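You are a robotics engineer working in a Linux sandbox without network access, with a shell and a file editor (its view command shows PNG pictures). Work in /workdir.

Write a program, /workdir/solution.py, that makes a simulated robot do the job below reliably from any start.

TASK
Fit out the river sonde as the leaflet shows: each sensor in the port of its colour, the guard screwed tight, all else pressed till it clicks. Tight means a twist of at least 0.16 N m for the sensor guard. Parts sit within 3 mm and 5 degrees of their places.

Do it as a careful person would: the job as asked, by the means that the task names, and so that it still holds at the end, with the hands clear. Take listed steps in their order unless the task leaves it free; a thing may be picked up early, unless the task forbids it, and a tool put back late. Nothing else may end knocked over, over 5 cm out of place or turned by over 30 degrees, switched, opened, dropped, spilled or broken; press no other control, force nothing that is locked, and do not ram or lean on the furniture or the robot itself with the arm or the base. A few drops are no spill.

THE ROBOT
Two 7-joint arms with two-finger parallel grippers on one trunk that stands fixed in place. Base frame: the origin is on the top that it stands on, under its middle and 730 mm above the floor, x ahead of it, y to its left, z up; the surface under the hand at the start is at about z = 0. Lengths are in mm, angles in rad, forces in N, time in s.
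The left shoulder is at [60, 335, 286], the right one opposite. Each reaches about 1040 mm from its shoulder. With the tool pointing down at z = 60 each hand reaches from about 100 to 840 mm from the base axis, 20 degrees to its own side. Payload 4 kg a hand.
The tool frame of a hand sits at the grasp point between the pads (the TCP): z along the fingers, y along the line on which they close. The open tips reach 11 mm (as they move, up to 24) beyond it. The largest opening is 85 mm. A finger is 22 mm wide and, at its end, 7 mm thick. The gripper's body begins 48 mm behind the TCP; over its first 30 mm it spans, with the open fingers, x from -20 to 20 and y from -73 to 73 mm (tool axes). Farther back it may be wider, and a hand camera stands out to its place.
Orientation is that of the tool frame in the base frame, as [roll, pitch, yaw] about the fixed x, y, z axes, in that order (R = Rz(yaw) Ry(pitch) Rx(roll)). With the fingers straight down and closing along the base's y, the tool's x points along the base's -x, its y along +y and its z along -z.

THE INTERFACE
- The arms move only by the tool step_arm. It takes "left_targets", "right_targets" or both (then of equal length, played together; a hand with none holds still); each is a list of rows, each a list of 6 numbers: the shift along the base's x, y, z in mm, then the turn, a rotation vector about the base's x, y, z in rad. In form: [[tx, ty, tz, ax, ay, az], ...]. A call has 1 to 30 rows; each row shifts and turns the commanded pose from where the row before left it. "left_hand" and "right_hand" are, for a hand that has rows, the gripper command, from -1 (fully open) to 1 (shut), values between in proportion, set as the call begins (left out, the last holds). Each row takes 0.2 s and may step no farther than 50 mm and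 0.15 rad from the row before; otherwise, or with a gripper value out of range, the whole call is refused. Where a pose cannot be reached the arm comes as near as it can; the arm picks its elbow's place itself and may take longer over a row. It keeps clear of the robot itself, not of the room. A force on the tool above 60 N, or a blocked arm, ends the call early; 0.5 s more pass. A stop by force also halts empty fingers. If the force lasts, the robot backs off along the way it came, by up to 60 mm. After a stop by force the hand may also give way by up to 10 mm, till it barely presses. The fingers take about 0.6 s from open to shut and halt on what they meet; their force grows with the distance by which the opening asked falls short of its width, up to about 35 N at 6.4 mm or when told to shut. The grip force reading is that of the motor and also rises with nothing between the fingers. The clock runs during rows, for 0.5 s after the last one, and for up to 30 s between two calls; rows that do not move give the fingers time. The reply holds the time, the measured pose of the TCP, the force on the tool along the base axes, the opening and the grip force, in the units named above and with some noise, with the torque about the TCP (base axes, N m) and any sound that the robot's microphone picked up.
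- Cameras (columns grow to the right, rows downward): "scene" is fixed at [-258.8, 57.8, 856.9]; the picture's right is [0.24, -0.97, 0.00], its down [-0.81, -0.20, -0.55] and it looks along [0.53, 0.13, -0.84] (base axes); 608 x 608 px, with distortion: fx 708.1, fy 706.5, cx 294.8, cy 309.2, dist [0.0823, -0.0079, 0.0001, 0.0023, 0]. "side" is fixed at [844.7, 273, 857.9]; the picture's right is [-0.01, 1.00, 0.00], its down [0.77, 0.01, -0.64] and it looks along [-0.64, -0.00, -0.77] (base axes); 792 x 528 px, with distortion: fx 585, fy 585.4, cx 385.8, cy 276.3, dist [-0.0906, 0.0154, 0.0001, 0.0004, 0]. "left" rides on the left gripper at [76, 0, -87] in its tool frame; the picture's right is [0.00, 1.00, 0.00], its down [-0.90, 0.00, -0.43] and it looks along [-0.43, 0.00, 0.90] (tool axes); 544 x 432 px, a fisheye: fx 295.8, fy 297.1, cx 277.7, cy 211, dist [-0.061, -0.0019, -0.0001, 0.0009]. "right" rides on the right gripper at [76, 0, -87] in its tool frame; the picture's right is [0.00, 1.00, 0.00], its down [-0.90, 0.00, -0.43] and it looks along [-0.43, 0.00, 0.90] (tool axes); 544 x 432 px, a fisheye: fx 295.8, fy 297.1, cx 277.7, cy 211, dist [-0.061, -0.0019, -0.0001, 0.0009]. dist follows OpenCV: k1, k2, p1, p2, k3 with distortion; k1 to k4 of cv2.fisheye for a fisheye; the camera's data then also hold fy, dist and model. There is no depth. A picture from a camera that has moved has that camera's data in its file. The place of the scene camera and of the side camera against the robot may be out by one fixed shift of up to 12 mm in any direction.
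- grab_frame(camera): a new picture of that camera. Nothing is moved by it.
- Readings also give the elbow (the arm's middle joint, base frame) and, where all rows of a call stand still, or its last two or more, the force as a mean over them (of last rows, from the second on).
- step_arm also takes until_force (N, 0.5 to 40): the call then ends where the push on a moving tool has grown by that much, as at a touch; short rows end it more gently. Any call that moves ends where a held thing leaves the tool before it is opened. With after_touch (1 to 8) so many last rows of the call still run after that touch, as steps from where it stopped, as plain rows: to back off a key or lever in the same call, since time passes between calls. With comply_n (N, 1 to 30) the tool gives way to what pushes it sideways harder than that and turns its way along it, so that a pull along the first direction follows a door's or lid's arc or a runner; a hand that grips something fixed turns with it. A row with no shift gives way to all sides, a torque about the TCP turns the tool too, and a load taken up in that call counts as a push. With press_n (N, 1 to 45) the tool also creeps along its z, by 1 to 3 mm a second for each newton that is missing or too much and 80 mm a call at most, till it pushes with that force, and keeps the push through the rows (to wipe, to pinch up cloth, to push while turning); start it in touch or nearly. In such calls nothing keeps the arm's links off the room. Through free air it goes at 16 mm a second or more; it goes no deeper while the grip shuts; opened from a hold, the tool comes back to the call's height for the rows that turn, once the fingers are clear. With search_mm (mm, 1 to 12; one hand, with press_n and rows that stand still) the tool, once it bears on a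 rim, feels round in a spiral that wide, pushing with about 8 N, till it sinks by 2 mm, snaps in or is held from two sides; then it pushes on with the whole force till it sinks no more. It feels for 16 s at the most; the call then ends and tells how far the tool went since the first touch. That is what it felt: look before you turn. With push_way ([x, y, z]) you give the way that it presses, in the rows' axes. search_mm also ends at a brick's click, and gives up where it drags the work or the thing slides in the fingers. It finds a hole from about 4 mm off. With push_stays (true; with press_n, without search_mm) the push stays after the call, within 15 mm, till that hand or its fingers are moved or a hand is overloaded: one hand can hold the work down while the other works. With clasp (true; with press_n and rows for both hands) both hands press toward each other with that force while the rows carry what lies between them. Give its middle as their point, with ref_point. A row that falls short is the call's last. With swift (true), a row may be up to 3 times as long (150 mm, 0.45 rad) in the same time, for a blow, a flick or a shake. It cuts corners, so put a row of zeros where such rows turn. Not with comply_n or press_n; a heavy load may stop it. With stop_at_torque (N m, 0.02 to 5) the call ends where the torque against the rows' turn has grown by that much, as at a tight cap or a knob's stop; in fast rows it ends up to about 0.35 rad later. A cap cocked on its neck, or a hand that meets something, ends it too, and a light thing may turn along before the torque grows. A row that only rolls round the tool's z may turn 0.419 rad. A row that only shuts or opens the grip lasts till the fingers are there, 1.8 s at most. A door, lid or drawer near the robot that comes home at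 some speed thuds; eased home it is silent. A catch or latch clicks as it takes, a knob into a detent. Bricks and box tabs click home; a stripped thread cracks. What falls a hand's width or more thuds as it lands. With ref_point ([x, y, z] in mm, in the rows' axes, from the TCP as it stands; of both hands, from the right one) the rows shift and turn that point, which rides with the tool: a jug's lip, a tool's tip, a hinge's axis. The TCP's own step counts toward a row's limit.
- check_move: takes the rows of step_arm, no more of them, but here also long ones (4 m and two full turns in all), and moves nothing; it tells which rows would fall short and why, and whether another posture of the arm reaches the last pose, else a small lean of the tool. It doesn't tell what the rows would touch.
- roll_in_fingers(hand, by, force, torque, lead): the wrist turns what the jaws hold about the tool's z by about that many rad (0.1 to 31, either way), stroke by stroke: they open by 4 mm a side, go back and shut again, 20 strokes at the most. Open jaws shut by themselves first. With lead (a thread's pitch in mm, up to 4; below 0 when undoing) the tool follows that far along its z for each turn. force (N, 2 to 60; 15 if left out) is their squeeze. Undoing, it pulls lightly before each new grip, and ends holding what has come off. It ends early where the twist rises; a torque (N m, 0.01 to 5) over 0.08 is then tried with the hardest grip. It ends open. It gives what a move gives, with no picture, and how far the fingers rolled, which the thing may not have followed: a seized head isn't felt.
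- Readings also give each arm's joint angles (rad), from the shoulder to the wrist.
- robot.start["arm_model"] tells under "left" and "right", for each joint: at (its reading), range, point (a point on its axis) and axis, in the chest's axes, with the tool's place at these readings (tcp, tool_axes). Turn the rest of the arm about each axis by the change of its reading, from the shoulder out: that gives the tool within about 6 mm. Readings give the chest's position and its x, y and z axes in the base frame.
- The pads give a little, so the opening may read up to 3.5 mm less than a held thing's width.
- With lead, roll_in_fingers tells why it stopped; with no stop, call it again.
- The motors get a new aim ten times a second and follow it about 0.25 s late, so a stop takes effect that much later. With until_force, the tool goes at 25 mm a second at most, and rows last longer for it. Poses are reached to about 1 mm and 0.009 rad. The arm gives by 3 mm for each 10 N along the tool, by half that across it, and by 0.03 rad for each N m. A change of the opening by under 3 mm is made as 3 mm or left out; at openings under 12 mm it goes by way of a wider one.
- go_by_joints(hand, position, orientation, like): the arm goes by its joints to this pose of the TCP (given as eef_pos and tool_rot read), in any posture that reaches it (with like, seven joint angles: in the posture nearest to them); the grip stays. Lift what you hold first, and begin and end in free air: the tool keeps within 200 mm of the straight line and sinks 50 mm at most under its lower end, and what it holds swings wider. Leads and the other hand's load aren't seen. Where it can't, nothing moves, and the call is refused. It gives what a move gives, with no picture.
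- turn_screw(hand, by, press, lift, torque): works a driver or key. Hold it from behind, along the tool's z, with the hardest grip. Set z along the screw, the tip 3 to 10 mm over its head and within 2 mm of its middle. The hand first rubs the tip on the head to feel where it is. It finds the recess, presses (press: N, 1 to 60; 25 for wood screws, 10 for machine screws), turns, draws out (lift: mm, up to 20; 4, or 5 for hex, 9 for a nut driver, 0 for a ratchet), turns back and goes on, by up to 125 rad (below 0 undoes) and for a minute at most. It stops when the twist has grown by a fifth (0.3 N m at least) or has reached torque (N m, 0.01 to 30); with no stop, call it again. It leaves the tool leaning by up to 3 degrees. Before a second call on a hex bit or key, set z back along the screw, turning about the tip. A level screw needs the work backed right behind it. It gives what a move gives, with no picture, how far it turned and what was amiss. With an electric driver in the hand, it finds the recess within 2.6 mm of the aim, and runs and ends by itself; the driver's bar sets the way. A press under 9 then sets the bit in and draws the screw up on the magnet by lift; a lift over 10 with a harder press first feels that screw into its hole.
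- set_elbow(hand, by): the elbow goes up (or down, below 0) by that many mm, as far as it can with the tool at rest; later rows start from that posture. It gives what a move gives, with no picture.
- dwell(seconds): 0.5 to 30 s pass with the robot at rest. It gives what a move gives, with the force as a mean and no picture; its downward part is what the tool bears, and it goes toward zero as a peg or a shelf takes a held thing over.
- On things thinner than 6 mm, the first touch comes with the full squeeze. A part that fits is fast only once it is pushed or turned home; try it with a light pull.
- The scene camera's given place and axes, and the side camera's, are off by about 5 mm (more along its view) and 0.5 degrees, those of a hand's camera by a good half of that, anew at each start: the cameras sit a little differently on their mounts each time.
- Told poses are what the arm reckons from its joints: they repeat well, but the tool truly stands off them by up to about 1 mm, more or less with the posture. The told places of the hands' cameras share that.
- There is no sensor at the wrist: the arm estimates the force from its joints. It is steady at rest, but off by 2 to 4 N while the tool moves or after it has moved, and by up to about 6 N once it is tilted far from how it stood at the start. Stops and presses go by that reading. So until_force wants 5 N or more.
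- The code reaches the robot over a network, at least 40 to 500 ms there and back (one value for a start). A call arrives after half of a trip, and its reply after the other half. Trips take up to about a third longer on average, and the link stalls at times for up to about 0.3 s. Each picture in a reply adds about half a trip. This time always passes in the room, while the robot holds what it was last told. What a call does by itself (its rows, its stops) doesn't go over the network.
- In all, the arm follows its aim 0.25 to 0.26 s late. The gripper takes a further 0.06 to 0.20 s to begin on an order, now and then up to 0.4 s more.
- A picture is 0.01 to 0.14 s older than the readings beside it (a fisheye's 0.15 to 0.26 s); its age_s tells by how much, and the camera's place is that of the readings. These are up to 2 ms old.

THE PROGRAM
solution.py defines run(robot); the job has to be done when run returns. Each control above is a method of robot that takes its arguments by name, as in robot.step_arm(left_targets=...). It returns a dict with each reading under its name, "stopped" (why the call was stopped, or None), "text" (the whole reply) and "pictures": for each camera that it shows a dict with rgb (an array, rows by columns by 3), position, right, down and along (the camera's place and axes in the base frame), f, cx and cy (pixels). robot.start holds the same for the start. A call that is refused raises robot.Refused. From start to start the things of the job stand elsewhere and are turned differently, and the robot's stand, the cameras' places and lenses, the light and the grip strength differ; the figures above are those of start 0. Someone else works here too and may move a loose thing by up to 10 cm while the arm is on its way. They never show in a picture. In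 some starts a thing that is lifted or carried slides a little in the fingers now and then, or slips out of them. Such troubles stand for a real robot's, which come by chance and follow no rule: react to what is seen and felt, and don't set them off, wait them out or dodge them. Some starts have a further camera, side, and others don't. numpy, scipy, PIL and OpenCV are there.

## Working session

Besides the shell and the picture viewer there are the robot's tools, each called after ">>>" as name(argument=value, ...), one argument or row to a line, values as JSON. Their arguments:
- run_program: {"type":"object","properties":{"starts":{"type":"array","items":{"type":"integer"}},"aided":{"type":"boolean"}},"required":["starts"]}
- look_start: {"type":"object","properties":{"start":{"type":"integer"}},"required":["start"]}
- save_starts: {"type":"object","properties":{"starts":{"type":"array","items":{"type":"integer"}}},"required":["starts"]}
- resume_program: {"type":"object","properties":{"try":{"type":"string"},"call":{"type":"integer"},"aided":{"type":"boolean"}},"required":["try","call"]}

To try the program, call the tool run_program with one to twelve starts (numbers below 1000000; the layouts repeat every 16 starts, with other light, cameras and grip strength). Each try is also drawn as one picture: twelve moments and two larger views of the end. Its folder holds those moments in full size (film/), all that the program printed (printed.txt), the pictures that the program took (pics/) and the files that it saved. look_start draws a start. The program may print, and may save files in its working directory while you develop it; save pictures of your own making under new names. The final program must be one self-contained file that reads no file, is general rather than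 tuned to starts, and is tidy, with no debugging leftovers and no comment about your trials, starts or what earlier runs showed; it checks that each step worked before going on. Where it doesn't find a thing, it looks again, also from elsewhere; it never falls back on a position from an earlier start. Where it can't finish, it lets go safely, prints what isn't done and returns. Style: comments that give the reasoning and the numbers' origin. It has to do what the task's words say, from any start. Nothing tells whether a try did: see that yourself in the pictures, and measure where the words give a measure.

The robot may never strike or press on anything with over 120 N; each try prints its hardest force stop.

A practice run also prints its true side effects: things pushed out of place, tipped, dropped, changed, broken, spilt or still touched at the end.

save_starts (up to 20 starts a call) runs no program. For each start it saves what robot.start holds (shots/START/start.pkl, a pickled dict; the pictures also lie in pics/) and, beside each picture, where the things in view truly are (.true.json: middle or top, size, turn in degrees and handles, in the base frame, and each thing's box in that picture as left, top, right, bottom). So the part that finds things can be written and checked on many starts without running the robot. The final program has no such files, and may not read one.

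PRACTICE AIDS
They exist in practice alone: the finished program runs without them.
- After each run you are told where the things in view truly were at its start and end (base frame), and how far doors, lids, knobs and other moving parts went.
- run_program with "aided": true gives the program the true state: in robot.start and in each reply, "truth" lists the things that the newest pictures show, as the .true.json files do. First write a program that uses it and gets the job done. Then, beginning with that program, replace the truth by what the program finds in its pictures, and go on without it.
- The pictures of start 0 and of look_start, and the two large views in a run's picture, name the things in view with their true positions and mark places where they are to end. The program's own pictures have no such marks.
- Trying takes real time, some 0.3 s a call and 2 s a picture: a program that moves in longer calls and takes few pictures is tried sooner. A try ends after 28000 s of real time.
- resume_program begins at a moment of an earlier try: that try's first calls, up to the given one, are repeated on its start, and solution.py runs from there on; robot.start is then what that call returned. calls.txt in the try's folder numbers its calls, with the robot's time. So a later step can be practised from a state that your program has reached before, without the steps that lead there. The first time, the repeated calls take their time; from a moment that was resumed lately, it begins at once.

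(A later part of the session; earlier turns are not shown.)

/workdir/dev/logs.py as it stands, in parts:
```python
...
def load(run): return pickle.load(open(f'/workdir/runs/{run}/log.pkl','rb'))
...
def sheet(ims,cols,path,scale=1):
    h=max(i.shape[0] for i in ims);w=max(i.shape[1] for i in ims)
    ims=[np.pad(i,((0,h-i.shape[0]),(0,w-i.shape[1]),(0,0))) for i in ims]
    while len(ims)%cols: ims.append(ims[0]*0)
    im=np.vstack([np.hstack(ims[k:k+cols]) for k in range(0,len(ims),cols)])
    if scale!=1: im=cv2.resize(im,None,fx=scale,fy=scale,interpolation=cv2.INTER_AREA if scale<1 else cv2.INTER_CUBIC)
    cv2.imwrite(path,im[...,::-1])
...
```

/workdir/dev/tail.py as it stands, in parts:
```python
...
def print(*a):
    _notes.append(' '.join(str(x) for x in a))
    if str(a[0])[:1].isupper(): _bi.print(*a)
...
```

>>> run_program(
  starts=[88,89,90,91,92,93,94,95,96,97,98,99],
)

```text
start 88: the program ran to its end; ended at 689 s after 283 calls; force stops 0; side effects: none; picture: runs/040_start88/film.png
truly, at the start (base frame, mm): pH sensor middle [325.0, 231.0, 47.0], turned -167.0 degrees; conductivity sensor middle [403.0, 249.0, 47.0], turned -167.0 degrees; optical sensor middle [286.0, 222.0, 47.0], turned -167.0 degrees; turbidity sensor middle [364.0, 240.0, 47.0], turned -167.0 degrees; sensor wiper middle [249.0, 205.0, 58.0], turned -167.0 degrees; sensor guard middle [197.0, -21.0, 29.0], turned -89.0 degrees; steel sinker middle [72.0, 148.0, 13.0], turned -16.0 degrees; sonde leaflet middle [444.0, -77.0, 133.0], turned -138.0 degrees; sensor holder middle [325.0, 231.0, 19.0], turned -167.0 degrees
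truly, at the end (base frame, mm): pH sensor middle [283.0, 129.0, 113.0], turned 109.0 degrees; conductivity sensor middle [267.0, 113.0, 113.0], turned 131.0 degrees; optical sensor middle [283.0, 98.0, 113.0], turned -154.0 degrees; turbidity sensor middle [298.0, 113.0, 113.0], turned -153.0 degrees; sensor wiper middle [288.0, 108.0, 124.0], turned -136.0 degrees; sensor guard middle [283.0, 113.0, 129.0], turned 56.0 degrees; steel sinker middle [283.0, 113.0, 195.0], turned -77.0 degrees; sensor holder middle [325.0, 231.0, 19.0], turned -167.0 degrees; sonde leaflet middle [444.0, -77.0, 133.0], turned -138.0 degrees
Trouble: the guard is not where it was
The sonde is fitted out.

start 89: the program ran to its end; ended at 812 s after 376 calls; force stops 0; side effects: none; picture: runs/040_start89/film.png
truly, at the start (base frame, mm): pH sensor middle [130.0, 141.0, 47.0], turned -68.0 degrees; conductivity sensor middle [100.0, 215.0, 47.0], turned -68.0 degrees; optical sensor middle [146.0, 104.0, 47.0], turned -68.0 degrees; turbidity sensor middle [115.0, 178.0, 47.0], turned -68.0 degrees; sensor wiper middle [168.0, 71.0, 58.0], turned -68.0 degrees; sensor guard middle [270.0, 122.0, 29.0], turned -77.0 degrees; steel sinker middle [280.0, -153.0, 13.0], turned -69.0 degrees; sonde leaflet middle [508.0, -10.0, 133.0], turned -95.0 degrees; seal packet middle [540.0, 440.0, 20.0], turned -86.0 degrees; sensor holder middle [130.0, 141.0, 19.0], turned -68.0 degrees
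truly, at the end (base frame, mm): pH sensor middle [209.0, -9.0, 113.0], turned -15.0 degrees; conductivity sensor middle [209.0, -31.0, 113.0], turned 33.0 degrees; optical sensor middle [231.0, -31.0, 113.0], turned -119.0 degrees; turbidity sensor middle [231.0, -9.0, 113.0], turned -90.0 degrees; sensor wiper middle [227.0, -20.0, 124.0], turned -91.0 degrees; sensor guard middle [220.0, -20.0, 129.0], turned -59.0 degrees; steel sinker middle [220.0, -20.0, 195.0], turned -15.0 degrees; sensor holder middle [130.0, 141.0, 19.0], turned -68.0 degrees; sonde leaflet middle [508.0, -10.0, 133.0], turned -95.0 degrees
Trouble: the sinker is not as it seemed
Trouble: the part slipped out of the left hand
Trouble: the part slipped out of the left hand
The sonde is fitted out.

start 90: the program ran to its end; ended at 681 s after 324 calls; force stops 0; side effects: none; picture: runs/040_start90/film.png
truly, at the start (base frame, mm): pH sensor middle [304.0, 349.0, 47.0], turned -123.0 degrees; conductivity sensor middle [348.0, 416.0, 47.0], turned -123.0 degrees; optical sensor middle [283.0, 315.0, 47.0], turned -123.0 degrees; turbidity sensor middle [326.0, 383.0, 47.0], turned -123.0 degrees; sensor wiper middle [268.0, 277.0, 58.0], turned -123.0 degrees; sensor guard middle [191.0, 36.0, 29.0], turned -31.0 degrees; steel sinker middle [294.0, -250.0, 13.0], turned -57.0 degrees; sonde leaflet middle [500.0, 58.0, 133.0], turned -93.0 degrees; sensor holder middle [304.0, 349.0, 19.0], turned -123.0 degrees; seal packet middle [590.0, 590.0, 20.0], turned -86.0 degrees
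truly, at the end (base frame, mm): pH sensor middle [259.0, 141.0, 113.0], turned 167.0 degrees; conductivity sensor middle [259.0, 119.0, 113.0], turned 91.0 degrees; optical sensor middle [281.0, 119.0, 113.0], turned 166.0 degrees; turbidity sensor middle [281.0, 141.0, 113.0], turned 106.0 degrees; sensor wiper middle [277.0, 130.0, 124.0], turned -90.0 degrees; sensor guard middle [270.0, 130.0, 129.0], turned -75.0 degrees; steel sinker middle [270.0, 130.0, 195.0], turned -29.0 degrees; sonde leaflet middle [500.0, 58.0, 133.0], turned -93.0 degrees; sensor holder middle [304.0, 349.0, 19.0], turned -123.0 degrees
Trouble: the part slipped out of the left hand
The sonde is fitted out.

start 91: the program ran to its end; ended at 565 s after 283 calls; force stops 0; side effects: none; picture: runs/040_start91/film.png
truly, at the start (base frame, mm): pH sensor middle [272.0, 249.0, 47.0], turned -60.0 degrees; conductivity sensor middle [233.0, 318.0, 47.0], turned -60.0 degrees; optical sensor middle [292.0, 214.0, 47.0], turned -60.0 degrees; turbidity sensor middle [252.0, 283.0, 47.0], turned -60.0 degrees; sensor wiper middle [319.0, 183.0, 58.0], turned -60.0 degrees; sensor guard middle [251.0, -297.0, 29.0], turned 179.0 degrees; steel sinker middle [237.0, -72.0, 13.0], turned 128.0 degrees; seal packet middle [590.0, 490.0, 20.0], turned -86.0 degrees; sonde leaflet middle [573.0, 59.0, 133.0], turned -91.0 degrees; sensor holder middle [272.0, 249.0, 19.0], turned -60.0 degrees
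truly, at the end (base frame, mm): pH sensor middle [259.0, 41.0, 113.0], turned -16.0 degrees; conductivity sensor middle [259.0, 19.0, 113.0], turned -103.0 degrees; optical sensor middle [281.0, 19.0, 113.0], turned -120.0 degrees; turbidity sensor middle [281.0, 41.0, 113.0], turned -91.0 degrees; sensor wiper middle [277.0, 30.0, 124.0], turned -91.0 degrees; sensor guard middle [270.0, 30.0, 129.0], turned 60.0 degrees; steel sinker middle [270.0, 30.0, 195.0], turned -173.0 degrees; sensor holder middle [272.0, 249.0, 19.0], turned -60.0 degrees; sonde leaflet middle [573.0, 59.0, 133.0], turned -91.0 degrees
The sonde is fitted out.

start 92: the program ran to its end; ended at 575 s after 270 calls; force stops 0; side effects: none; picture: runs/040_start92/film.png
truly, at the start (base frame, mm): pH sensor middle [184.0, 210.0, 47.0], turned -65.0 degrees; conductivity sensor middle [150.0, 282.0, 47.0], turned -65.0 degrees; optical sensor middle [202.0, 173.0, 47.0], turned -65.0 degrees; turbidity sensor middle [167.0, 246.0, 47.0], turned -65.0 degrees; sensor wiper middle [226.0, 141.0, 58.0], turned -65.0 degrees; sensor guard middle [259.0, -184.0, 29.0], turned 59.0 degrees; steel sinker middle [134.0, -228.0, 13.0], turned 66.0 degrees; sonde leaflet middle [484.0, -107.0, 133.0], turned -98.0 degrees; seal packet middle [540.0, 440.0, 20.0], turned -86.0 degrees; sensor holder middle [184.0, 210.0, 19.0], turned -65.0 degrees
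truly, at the end (base frame, mm): pH sensor middle [209.0, -9.0, 113.0], turned -15.0 degrees; conductivity sensor middle [209.0, -31.0, 113.0], turned -166.0 degrees; optical sensor middle [231.0, -31.0, 113.0], turned -61.0 degrees; turbidity sensor middle [231.0, -9.0, 113.0], turned -106.0 degrees; sensor wiper middle [227.0, -20.0, 124.0], turned -91.0 degrees; sensor guard middle [220.0, -20.0, 129.0], turned 46.0 degrees; steel sinker middle [220.0, -20.0, 195.0], turned 66.0 degrees; sonde leaflet middle [484.0, -107.0, 133.0], turned -98.0 degrees; sensor holder middle [185.0, 210.0, 19.0], turned -65.0 degrees
The sonde is fitted out.

start 93: the program ran to its end; ended at 521 s after 255 calls; force stops 0; side effects: none; picture: runs/040_start93/film.png
truly, at the start (base frame, mm): pH sensor middle [221.0, 171.0, 47.0], turned -110.0 degrees; conductivity sensor middle [248.0, 246.0, 47.0], turned -110.0 degrees; optical sensor middle [208.0, 133.0, 47.0], turned -110.0 degrees; turbidity sensor middle [235.0, 209.0, 47.0], turned -110.0 degrees; sensor wiper middle [202.0, 93.0, 58.0], turned -110.0 degrees; sensor guard middle [419.0, 59.0, 29.0], turned 76.0 degrees; steel sinker middle [436.0, -135.0, 13.0], turned -36.0 degrees; sonde leaflet middle [604.0, 139.0, 133.0], turned -91.0 degrees; sensor holder middle [221.0, 171.0, 19.0], turned -110.0 degrees; seal packet middle [640.0, 540.0, 20.0], turned -86.0 degrees
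truly, at the end (base frame, mm): pH sensor middle [309.0, 91.0, 113.0], turned 151.0 degrees; conductivity sensor middle [309.0, 69.0, 113.0], turned -77.0 degrees; optical sensor middle [331.0, 69.0, 113.0], turned -129.0 degrees; turbidity sensor middle [331.0, 91.0, 113.0], turned -102.0 degrees; sensor wiper middle [327.0, 80.0, 124.0], turned -90.0 degrees; sensor guard middle [320.0, 80.0, 129.0], turned -61.0 degrees; steel sinker middle [320.0, 80.0, 195.0], turned -6.0 degrees; sensor holder middle [221.0, 171.0, 19.0], turned -110.0 degrees; sonde leaflet middle [604.0, 139.0, 133.0], turned -91.0 degrees
The sonde is fitted out.

start 94: the program ran to its end; ended at 691 s after 294 calls; force stops 0; side effects: none; picture: runs/040_start94/film.png
truly, at the start (base frame, mm): pH sensor middle [152.0, 170.0, 47.0], turned -75.0 degrees; conductivity sensor middle [131.0, 247.0, 47.0], turned -75.0 degrees; optical sensor middle [162.0, 131.0, 47.0], turned -75.0 degrees; turbidity sensor middle [142.0, 208.0, 47.0], turned -75.0 degrees; sensor wiper middle [180.0, 95.0, 58.0], turned -75.0 degrees; sensor guard middle [171.0, -177.0, 29.0], turned 131.0 degrees; steel sinker middle [311.0, -166.0, 13.0], turned 154.0 degrees; sonde leaflet middle [485.0, -78.0, 133.0], turned -85.0 degrees; seal packet middle [540.0, 440.0, 20.0], turned -86.0 degrees; sensor holder middle [152.0, 170.0, 19.0], turned -75.0 degrees
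truly, at the end (base frame, mm): pH sensor middle [209.0, -9.0, 113.0], turned -28.0 degrees; conductivity sensor middle [209.0, -31.0, 113.0], turned -167.0 degrees; optical sensor middle [231.0, -31.0, 113.0], turned -120.0 degrees; turbidity sensor middle [231.0, -9.0, 113.0], turned -104.0 degrees; sensor wiper middle [227.0, -20.0, 124.0], turned -91.0 degrees; sensor guard middle [220.0, -20.0, 129.0], turned 23.0 degrees; steel sinker middle [220.0, -20.0, 195.0], turned -161.0 degrees; sonde leaflet middle [485.0, -78.0, 133.0], turned -85.0 degrees; sensor holder middle [152.0, 170.0, 19.0], turned -75.0 degrees
Trouble: the guard is not where it was
The sonde is fitted out.

start 95: the program ran to its end; ended at 532 s after 269 calls; force stops 0; side effects: none; picture: runs/040_start95/film.png
truly, at the start (base frame, mm): pH sensor middle [337.0, 231.0, 47.0], turned -85.0 degrees; conductivity sensor middle [330.0, 311.0, 47.0], turned -85.0 degrees; optical sensor middle [341.0, 191.0, 47.0], turned -85.0 degrees; turbidity sensor middle [334.0, 271.0, 47.0], turned -85.0 degrees; sensor wiper middle [353.0, 152.0, 58.0], turned -85.0 degrees; sensor guard middle [133.0, 59.0, 29.0], turned 10.0 degrees; steel sinker middle [178.0, -205.0, 13.0], turned 77.0 degrees; seal packet middle [590.0, 490.0, 20.0], turned -86.0 degrees; sonde leaflet middle [525.0, 37.0, 133.0], turned -95.0 degrees; sensor holder middle [337.0, 231.0, 19.0], turned -85.0 degrees
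truly, at the end (base frame, mm): pH sensor middle [259.0, 41.0, 113.0], turned -16.0 degrees; conductivity sensor middle [259.0, 19.0, 113.0], turned -121.0 degrees; optical sensor middle [281.0, 19.0, 113.0], turned -121.0 degrees; turbidity sensor middle [281.0, 41.0, 113.0], turned -91.0 degrees; sensor wiper middle [277.0, 30.0, 124.0], turned -90.0 degrees; sensor guard middle [270.0, 30.0, 129.0], turned -60.0 degrees; steel sinker middle [270.0, 30.0, 195.0], turned 92.0 degrees; sonde leaflet middle [525.0, 37.0, 133.0], turned -95.0 degrees; sensor holder middle [337.0, 231.0, 19.0], turned -85.0 degrees
The sonde is fitted out.

start 96: the program ran to its end; ended at 585 s after 274 calls; force stops 0; side effects: none; picture: runs/040_start96/film.png
truly, at the start (base frame, mm): pH sensor middle [385.0, 262.0, 47.0], turned -141.0 degrees; conductivity sensor middle [447.0, 312.0, 47.0], turned -141.0 degrees; optical sensor middle [354.0, 236.0, 47.0], turned -141.0 degrees; turbidity sensor middle [416.0, 287.0, 47.0], turned -141.0 degrees; sensor wiper middle [328.0, 205.0, 58.0], turned -141.0 degrees; sensor guard middle [242.0, -20.0, 29.0], turned 90.0 degrees; steel sinker middle [37.0, 138.0, 13.0], turned -8.0 degrees; sonde leaflet middle [530.0, -27.0, 133.0], turned -127.0 degrees; sensor holder middle [385.0, 262.0, 19.0], turned -141.0 degrees
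truly, at the end (base frame, mm): pH sensor middle [283.0, 129.0, 113.0], turned 106.0 degrees; conductivity sensor middle [267.0, 113.0, 113.0], turned 74.0 degrees; optical sensor middle [283.0, 98.0, 113.0], turned -118.0 degrees; turbidity sensor middle [298.0, 113.0, 113.0], turned -152.0 degrees; sensor wiper middle [288.0, 108.0, 124.0], turned -135.0 degrees; sensor guard middle [283.0, 113.0, 129.0], turned 45.0 degrees; steel sinker middle [283.0, 113.0, 195.0], turned -68.0 degrees; sensor holder middle [385.0, 262.0, 19.0], turned -141.0 degrees; sonde leaflet middle [530.0, -27.0, 133.0], turned -127.0 degrees
The sonde is fitted out.

start 97: the program ran to its end; ended at 1443 s after 667 calls; force stops 0; side effects: none; picture: runs/040_start97/film.png
truly, at the start (base frame, mm): pH sensor middle [310.0, 187.0, 47.0], turned -68.0 degrees; conductivity sensor middle [280.0, 261.0, 47.0], turned -68.0 degrees; optical sensor middle [325.0, 150.0, 47.0], turned -68.0 degrees; turbidity sensor middle [295.0, 224.0, 47.0], turned -68.0 degrees; sensor wiper middle [347.0, 117.0, 58.0], turned -68.0 degrees; sensor guard middle [157.0, -95.0, 29.0], turned 34.0 degrees; steel sinker middle [374.0, -169.0, 13.0], turned 127.0 degrees; sonde leaflet middle [572.0, 60.0, 133.0], turned -91.0 degrees; sensor holder middle [310.0, 187.0, 19.0], turned -68.0 degrees; seal packet middle [590.0, 490.0, 20.0], turned -86.0 degrees
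truly, at the end (base frame, mm): pH sensor middle [259.0, 41.0, 113.0], turned -4.0 degrees; conductivity sensor middle [259.0, 19.0, 113.0], turned -101.0 degrees; optical sensor middle [281.0, 19.0, 113.0], turned -135.0 degrees; turbidity sensor middle [281.0, 41.0, 113.0], turned -90.0 degrees; sensor wiper middle [277.0, 30.0, 124.0], turned -91.0 degrees; sensor guard middle [270.0, 30.0, 129.0], turned 60.0 degrees; steel sinker middle [270.0, 30.0, 195.0], turned -26.0 degrees; sensor holder middle [321.0, 193.0, 19.0], turned -75.0 degrees; sonde leaflet middle [572.0, 60.0, 133.0], turned -91.0 degrees
Trouble: the part slipped out of the left hand
Trouble: the part slipped out of the right hand
Trouble: the sinker is not as it seemed
Trouble: the part slipped out of the right hand
Trouble: the part slipped out of the right hand
The sonde is fitted out.

start 98: the program ran to its end; ended at 780 s after 331 calls; force stops 0; side effects: none; picture: runs/040_start98/film.png
truly, at the start (base frame, mm): pH sensor middle [234.0, 239.0, 47.0], turned -69.0 degrees; conductivity sensor middle [205.0, 314.0, 47.0], turned -69.0 degrees; optical sensor middle [248.0, 202.0, 47.0], turned -69.0 degrees; turbidity sensor middle [219.0, 276.0, 47.0], turned -69.0 degrees; sensor wiper middle [270.0, 168.0, 58.0], turned -69.0 degrees; sensor guard middle [85.0, -130.0, 29.0], turned 178.0 degrees; steel sinker middle [283.0, -187.0, 13.0], turned 151.0 degrees; sonde leaflet middle [485.0, -50.0, 133.0], turned -87.0 degrees; seal packet middle [540.0, 490.0, 20.0], turned -86.0 degrees; sensor holder middle [234.0, 239.0, 19.0], turned -69.0 degrees
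truly, at the end (base frame, mm): pH sensor middle [209.0, 41.0, 113.0], turned -16.0 degrees; conductivity sensor middle [209.0, 19.0, 113.0], turned 134.0 degrees; optical sensor middle [231.0, 19.0, 113.0], turned -120.0 degrees; turbidity sensor middle [231.0, 41.0, 113.0], turned -76.0 degrees; sensor wiper middle [227.0, 30.0, 124.0], turned -90.0 degrees; sensor guard middle [220.0, 30.0, 129.0], turned -135.0 degrees; steel sinker middle [220.0, 30.0, 195.0], turned -180.0 degrees; sonde leaflet middle [485.0, -50.0, 133.0], turned -87.0 degrees; sensor holder middle [234.0, 239.0, 19.0], turned -69.0 degrees
The sonde is fitted out.

start 99: the program ran to its end; ended at 584 s after 266 calls; force stops 0; side effects: none; picture: runs/040_start99/film.png
truly, at the start (base frame, mm): pH sensor middle [312.0, 111.0, 47.0], turned -64.0 degrees; conductivity sensor middle [277.0, 183.0, 47.0], turned -64.0 degrees; optical sensor middle [330.0, 75.0, 47.0], turned -64.0 degrees; turbidity sensor middle [295.0, 147.0, 47.0], turned -64.0 degrees; sensor wiper middle [354.0, 42.0, 58.0], turned -64.0 degrees; sensor guard middle [294.0, -291.0, 29.0], turned -119.0 degrees; steel sinker middle [68.0, -160.0, 13.0], turned 168.0 degrees; sonde leaflet middle [498.0, -172.0, 133.0], turned -87.0 degrees; sensor holder middle [312.0, 111.0, 19.0], turned -64.0 degrees; seal packet middle [540.0, 340.0, 20.0], turned -86.0 degrees
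truly, at the end (base frame, mm): pH sensor middle [209.0, -109.0, 113.0], turned -31.0 degrees; conductivity sensor middle [209.0, -131.0, 113.0], turned 164.0 degrees; optical sensor middle [231.0, -131.0, 113.0], turned -120.0 degrees; turbidity sensor middle [231.0, -109.0, 113.0], turned -91.0 degrees; sensor wiper middle [227.0, -120.0, 124.0], turned -91.0 degrees; sensor guard middle [220.0, -120.0, 129.0], turned 59.0 degrees; steel sinker middle [220.0, -120.0, 195.0], turned -148.0 degrees; sonde leaflet middle [498.0, -172.0, 133.0], turned -87.0 degrees; sensor holder middle [312.0, 111.0, 19.0], turned -64.0 degrees
The sonde is fitted out.
```

View /workdir/runs/040_start97/film.png

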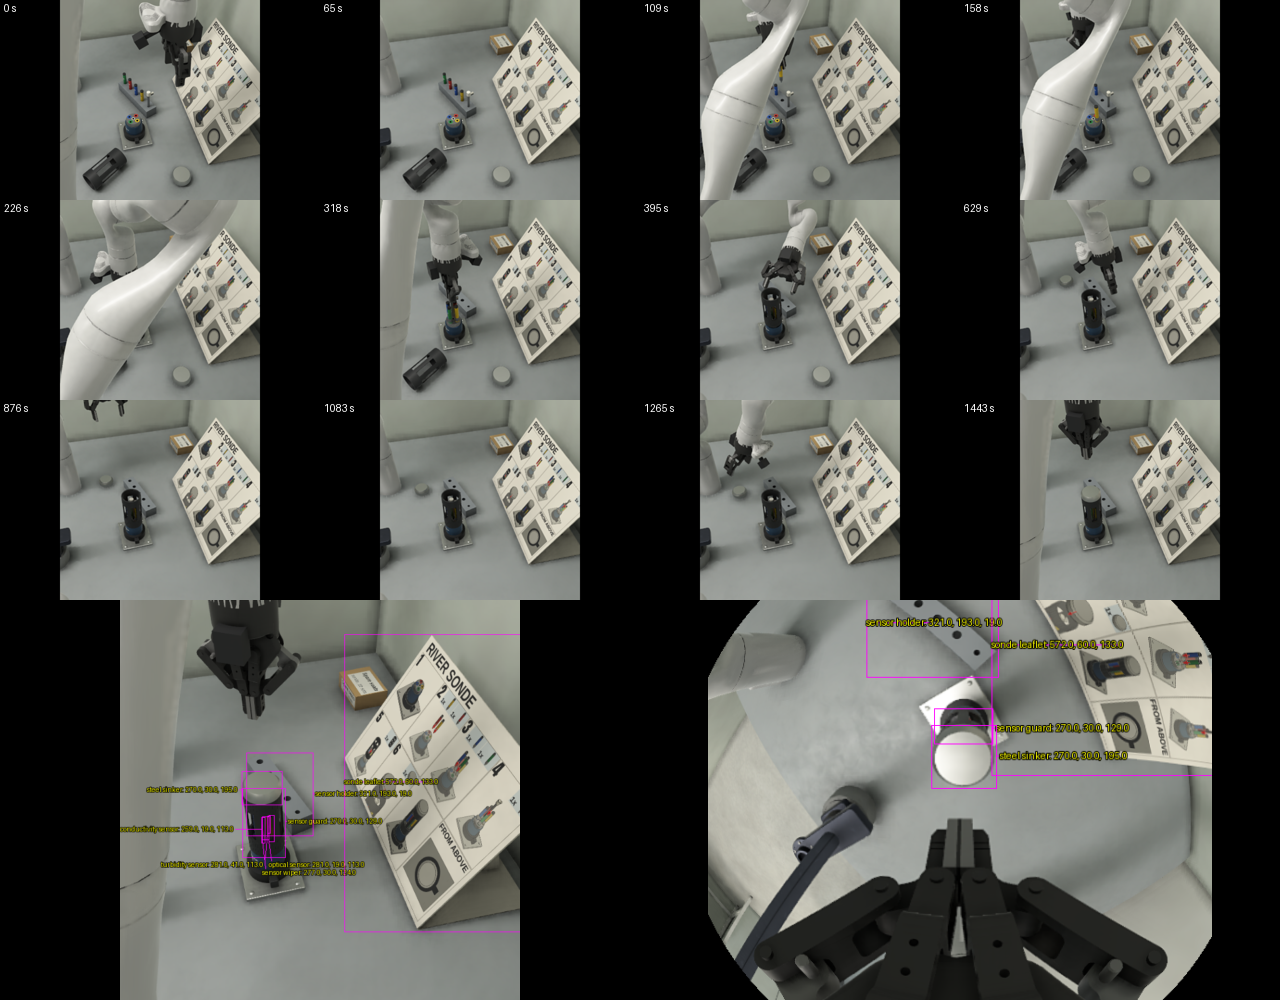

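```bash
cd /workdir; head -5 runs/040_start97/calls.txt | cut -c1-250; grep -n -i -E 'left the tool|thud' runs/040_start9[07]/calls.txt runs/040_start89/calls.txt | cut -c1-260; ls runs/040_start97/pics | wc -l
```

```text
1 0.8 s step_arm
2 1.8 s step_arm
3 16.6 s go_by_joints
4 31.6 s go_by_joints
5 32.4 s step_arm
214
```

```bash
cd /workdir/dev; python3 - <<'E'
import glob,cv2,json,numpy as np
from logs import sheet
F=sorted(glob.glob('../runs/040_start97/pics/*.png'))
print(len(F),[f.split('/')[-1][:-4] for f in F])
print(open(F[-1][:-3]+'json').read()[:600])
ims=[]
for f in F[-72:]:
    im=cv2.imread(f)[...,::-1].copy();cv2.putText(im,f.split('/')[-1][:-4],(10,50),0,1.5,(255,255,0),3);ims.append(im)
sheet(ims,9,'o.png',0.36)
E
sed -n 235,667p ../runs/040_start97/calls.txt | grep -v check_move | awk '{printf "%s:%s%s ", $1,$2,substr($4,1,1)}'
```

```text
107 ['000_left', '000_right', '000_scene', '000_side', '008_right', '010_left', '017_left', '022_left', '027_left', '031_left', '039_right', '044_right', '049_right', '053_right', '058_right', '062_right', '071_right', '086_right', '089_right', '104_right', '120_right', '124_right', '138_right', '152_right', '156_right', '171_right', '188_right', '192_right', '196_right', '199_right', '213_right', '232_left', '235_left', '249_left', '275_left', '279_left', '282_left', '297_left', '301_left', '305_left', '310_left', '314_left', '318_left', '323_left', '327_left', '331_left', '337_left', '341_left', '346_left', '351_left', '355_left', '359_left', '363_left', '368_left', '372_left', '376_left', '380_left', '386_left', '390_left', '394_left', '400_left', '406_right', '410_right', '416_right', '422_left', '426_left', '431_left', '436_left', '440_left', '444_left', '451_right', '454_right', '472_left', '477_left', '482_left',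 '487_left', '491_left', '495_left', '502_right', '505_right', '515_left', '519_left', '524_left', '528_left', '532_left', '536_left', '545_right', '548_right', '567_left', '573_left', '578_left', '582_left', '586_left', '590_left', '598_right', '602_right', '618_left', '622_left', '627_left', '633_left', '637_left', '641_left', '649_right', '652_right', '686_right', '689_right', '704_right']
{"position": [345.4, 9.9, 349.2], "right": [-0.2592, -0.9658, 0.0013], "down": [-0.87, 0.2341, 0.434], "along": [-0.4194, 0.1114, -0.901], "f": 295.8, "cx": 277.7, "cy": 211.0, "fy": 297.1, "dist": [-0.061, -0.0019, -0.0001, 0.0009], "model": "fisheye", "age_s": 0.169}
235:502.6s 236:504.2s 237:505.2s 238:506.1s 239:506.2g 241:510.4s 242:511.3s 243:511.4g 244:512.6s 245:513.4s 246:513.5g 247:515.9s 248:516.9s 249:518.0s 250:519.0s 251:520.6s 252:522.8s 254:529.6s 255:531.8s 256:532.6s 258:537.9s 259:538.8s 260:538.9g 262:540.7s 263:541.5s 264:541.6g 266:548.3s 267:549.1s 268:549.3g 270:565.0s 271:565.9s 272:566.0g 274:569.2s 275:570.0s 276:570.1g 278:574.6s 279:575.4s 280:575.5g 282:597.1s 283:597.9s 284:598.0g 286:604.5s 287:605.3s 288:605.4g 290:609.1s 291:609.9s 292:610.0g 294:635.5s 295:638.1s 296:638.9s 297:639.0g 299:643.3s 300:644.1s 301:644.2g 303:651.1s 304:655.7s 305:656.5s 306:656.7g 308:670.0s 309:670.9s 310:671.0g 312:677.2s 313:678.1s 314:678.2g 316:684.9s 317:685.7s 318:685.8g 320:699.8s 321:700.6s 322:700.7g 324:703.0s 325:703.8s 326:703.9g 328:706.2s 329:707.0s 330:707.1g 332:729.4s 333:730.2s 334:730.3g 336:733.8s 337:734.6s 338:734.7g 340:741.6s 341:744.8s 342:745.6s 343:745.8g 345:770.0s 346:770.8s 347:770.9g 349:775.1s 350:775.9s 351:776.0g 353:782.9s 354:786.3s 355:787.1s 356:787.3g 358:801.8s 360:805.8s 361:806.6s 362:806.8g 364:813.4s 365:814.2s 366:814.3g 368:821.2s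 369:827.2s 370:828.1s 371:828.2g 373:843.7s 375:848.3s 376:849.1s 377:849.2g 379:852.9s 380:853.7s 381:853.9g 383:860.8s 384:861.6s 385:862.4s 386:862.5g 388:879.0s 389:879.8s 390:879.9g 392:883.4s 393:884.2s 394:884.3g 396:889.5s 397:890.4s 398:890.5g 400:900.6s 402:907.5s 403:910.9s 404:911.7s 405:911.8g 406:913.3s 407:914.1s 408:914.2g 409:915.4s 410:916.4s 411:917.4s 412:919.8s 413:920.8s 414:921.8s 415:924.1s 416:925.5s 417:928.1s 418:931.7s 420:938.5s 421:939.3s 423:943.5s 424:944.3s 425:944.4g 427:951.2s 428:952.5s 429:953.3s 430:953.4g 432:960.5s 433:961.5s 434:962.3s 435:962.4g 437:974.0s 438:974.8s 439:974.9g 441:978.4s 442:979.2s 443:979.3g 445:984.8s 446:985.6s 447:985.7g 449:996.5s 451:1003.4s 452:1006.2s 453:1007.0s 454:1007.1g 455:1009.0s 456:1009.8s 457:1009.9g 458:1011.3s 459:1015.1s 461:1021.9s 462:1023.1s 464:1027.1s 465:1027.9s 466:1028.0g 468:1032.7s 469:1033.5s 470:1033.7g 472:1040.5s 473:1043.3s 474:1044.1s 475:1044.2g 477:1058.3s 478:1059.1s 479:1059.2g 481:1063.1s 482:1063.9s 483:1064.0g 485:1069.0s 486:1069.9s 487:1070.0g 489:1080.9s 490:1082.9s 492:1090.4s 493:1091.5s 494:1093.0s 495:1093.1g 496:1095.2s 497:1096.0s 498:1096.1g 499:1097.3s 500:1098.3s 501:1099.3s 502:1101.5s 503:1102.5s 504:1103.5s 505:1104.5s 506:1106.1s 507:1108.3s 509:1117.8s 510:1119.7s 511:1120.5s 513:1127.4s 515:1131.3s 516:1132.2s 517:1132.3g 519:1139.2s 520:1140.6s 521:1141.4s 522:1141.5g 524:1148.6s 525:1152.8s 526:1153.6s 527:1153.7g 529:1163.9s 530:1164.7s 531:1164.8g 533:1168.6s 534:1169.5s 535:1169.6g 537:1174.2s 538:1175.0s 539:1175.1g 541:1185.9s 542:1188.0s 544:1194.8s 545:1198.5s 546:1199.3s 547:1199.4g 548:1201.2s 549:1202.1s 550:1202.2g 551:1203.3s 552:1204.3s 553:1205.4s 554:1207.6s 555:1208.6s 556:1210.2s 557:1211.8s 558:1213.6s 559:1217.2s 561:1223.9s 562:1225.1s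 564:1229.3s 565:1230.1s 566:1230.2g 568:1235.3s 569:1236.1s 570:1236.2g 572:1243.2s 573:1247.4s 574:1248.2s 575:1248.3g 577:1265.1s 578:1266.3s 579:1267.1s 580:1267.2g 582:1270.7s 583:1271.5s 584:1271.6g 586:1276.7s 587:1277.5s 588:1277.6g 590:1288.8s 591:1290.4s 593:1297.4s 594:1298.4s 595:1299.2s 596:1299.4g 597:1301.2s 598:1302.0s 599:1302.1g 600:1303.2s 601:1304.3s 602:1305.3s 603:1307.5s 604:1309.1s 605:1311.3s 607:1322.4s 608:1329.0s 609:1333.0s 610:1334.0s 611:1335.1s 612:1340.1s 613:1341.5s 614:1344.9s 615:1345.9s 616:1346.9s 617:1347.9s 618:1349.5s 619:1355.8s 620:1357.0s 621:1358.4s 622:1364.2s 623:1365.2s 624:1366.6s 625:1372.6s 626:1374.4s 627:1376.0s 628:1377.0s 630:1384.0s 631:1384.8s 632:1384.9g 633:1386.9s 634:1387.7s 635:1387.8g 636:1389.0s 637:1390.0s 638:1391.0s 639:1393.2s 640:1394.3s 641:1395.3s 642:1396.3s 643:1397.9s 644:1400.1s 646:1407.0s 647:1408.2s 648:1409.0s 649:1409.1g 650:1410.9s 651:1412.9s 652:1413.9s 653:1414.9s 654:1416.0s 655:1419.9s 656:1422.9s 657:1424.5s 658:1425.5s 660:1428.5s 661:1431.9s 662:1432.9s 663:1433.9s 664:1434.9s 665:1440.9s 666:1442.0s 667:1443.0s 
```

View /workdir/dev/o.png

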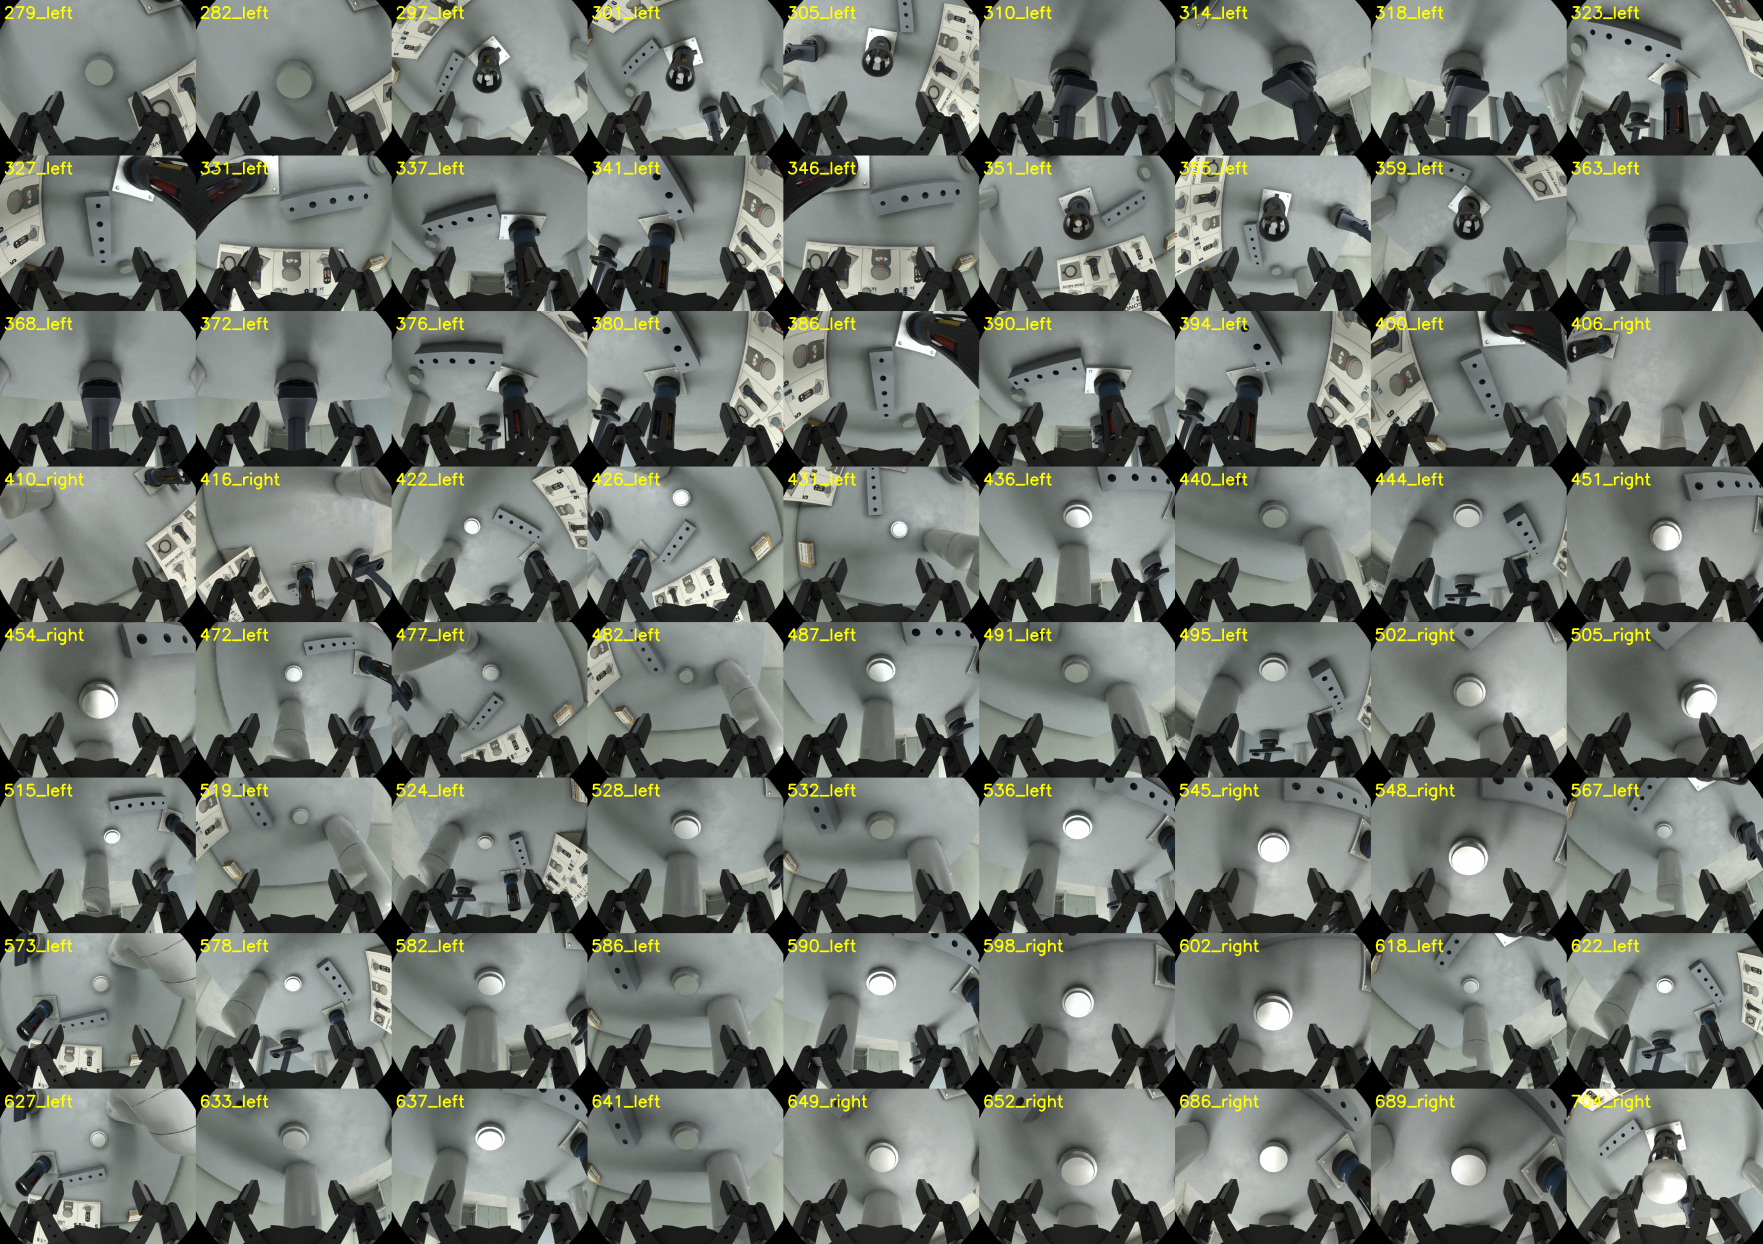

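```bash
cd /workdir/dev; export OMP_NUM_THREADS=1; cat slips.py | head -30; cat > t_slip.py <<'E'
from logs import *
import os,re
for d in sorted(glob.glob('/workdir/runs/0[23]*')):
    if not os.path.exists(d+'/notes.txt'): continue
    t=open(d+'/notes.txt').read()
    if 'slipped out' not in t: continue
    run=d.split('/')[-1];L=load(run)
    for m in re.finditer(r'^(\d+) Trouble: (.*slipped out.*)$',t,re.M):
        i=int(m.group(1));n,k,r=L[i];s='left' if 'left_targets' in k else 'right'
        prev=[x for x in L[:i] if x[0]=='step_arm' and s+'_targets' in x[1]]
        g=[x for x in prev if x[1].get(s+'_hand')==1][-1]
        part=re.findall(r'close (\w+)',t[:m.start()])
        print(run,i,part[-1:] ,s,'grip w',g[2][s+'_opening'],'F',g[2][s+'_grasp_force'],'t since grip %.1f'%(r['t']-g[2]['t']),'z',r[s+'_eef_pos'][2],'w',r[s+'_opening'],(r.get('stopped') or '')[:60])
E
python3 t_slip.py
```

```text
from off import *
import sys
for f in sorted(sum([glob.glob(f'/workdir/runs/{p}*/notes.txt') for p in sys.argv[1:]],[])):
    run=f.split('/')[-2];L=load(run);N=[l.split() for l in open(f)]
    for i,(n,k,r) in enumerate(L):
        if 'left the tool' in (r.get('stopped') or ''):
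            s='left' if 'left_targets' in k else 'right'
            name=[l[2] for l in N if l[1]=='close' and int(l[0])<i][-1]
            j=max(j for j in range(i) if L[j][1].get(s+'_hand')==1);g=L[j][2]
            t=[(x['centre'],x['tilt']) for m in (i,i+1,i+2) for x in [truth(L[m][2]).get(name)] if x]
            print(run,i,name,'grip t',g['t'],g[s+'_eef_pos'],'w',g[s+'_opening'],'f',g[s+'_grasp_force'],'slip t',r['t'],r[s+'_eef_pos'],r['stopped'][11:18],r.get('heard'),t[-1:])
022_start35 57 ['yellow'] right grip w 12.0 F 24.9 t since grip 6.6 z 240.8 w 0.0 stopped in row 17 (right hand): the held thing left the tool
022_start35 103 ['yellow'] right grip w 12.0 F 26.0 t since grip 1.4 z 83.9 w 0.0 stopped in row 4 (right hand): the held thing left the tool;
022_start35 150 ['yellow'] right grip w 11.6 F 25.7 t since grip 5.7 z 190.5 w 0.0 stopped in row 12 (right hand): the held thing left the tool
022_start35 325 ['yellow'] right grip w 12.0 F 25.7 t since grip 7.0 z 146.0 w 0.0 stopped in row 10 (right hand): the held thing left the tool
022_start48 273 ['sinker'] right grip w 58.0 F 28.8 t since grip 6.3 z 289.4 w 0.0 stopped in row 14 (right hand): the held thing left the tool
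022_start50 138 ['green'] right grip w 11.9 F 37.5 t since grip 14.3 z 266.3 w 0.0 stopped in row 18 (right hand): the held thing left the tool
023_start0 157 ['red'] left grip w 12.0 F 34.4 t since grip 1.3 z 85.0 w 0.0 stopped in row 4 (left hand): the held thing left the tool; 
023_start0 373 ['green'] right grip w 11.5 F 34.5 t since grip 11.6 z 299.4 w 0.0 stopped in row 9 (right hand): the held thing left the tool;
023_start0 415 ['green'] left grip w 11.5 F 34.8 t since grip 1.2 z 71.4 w 0.0 stopped in row 4 (left hand): the held thing left the tool; 
023_start3 443 ['green'] left grip w 11.9 F 29.1 t since grip 11.6 z 35.8 w 0.0 stopped in row 24 (left hand): the held thing left the tool;
024_start6 140 ['red'] left grip w 12.1 F 30.6 t since grip 11.0 z 146.4 w 0.0 stopped in row 19 (left hand): the held thing left the tool;
025_start60 261 ['sinker'] left grip w 57.2 F 44.4 t since grip 2.0 z 120.5 w 0.0 stopped in row 7 (left hand): the held thing left the tool; 
031_start13 555 ['sinker'] left grip w 57.2 F 26.8 t since grip 7.1 z 301.0 w 0.0 stopped in row 17 (left hand): the held thing left the tool;
031_start14 184 ['green'] right grip w 12.0 F 41.9 t since grip 29.8 z 148.8 w 0.0 stopped in row 30 (right hand): the held thing left the tool
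031_start15 454 ['sinker'] left grip w 57.3 F 29.3 t since grip 9.6 z 134.6 w 0.0 stopped in row 12 (left hand): the held thing left the tool;
031_start3 667 ['wiper'] right grip w 8.2 F 29.2 t since grip 1.2 z 80.5 w 0.0 stopped in row 4 (right hand): the held thing left the tool;
032_start70 329 ['guard'] left grip w 58.0 F 39.6 t since grip 198.3 z 299.5 w 3.2 stopped in row 13 (left hand): the held thing left the tool;
037_start79 60 ['yellow'] right grip w 12.0 F 38.6 t since grip 5.3 z 252.8 w 0.0 stopped in row 14 (right hand): the held thing left the tool
037_start79 107 ['yellow'] left grip w 12.0 F 38.9 t since grip 1.3 z 126.3 w 0.0 stopped in row 5 (left hand): the held thing left the tool; 
039_start1 644 ['sinker'] left grip w 57.1 F 39.6 t since grip 4.9 z 230.4 w 4.1 stopped in row 8 (left hand): the held thing left the tool; 
039_start11 415 ['sinker'] left grip w 57.6 F 30.5 t since grip 1.5 z 81.1 w 0.0 stopped in row 4 (left hand): the held thing left the tool; 
039_start8 150 ['green'] right grip w 12.0 F 37.0 t since grip 14.6 z 271.4 w 0.0 stopped in row 1 (right hand): the held thing left the tool;
```

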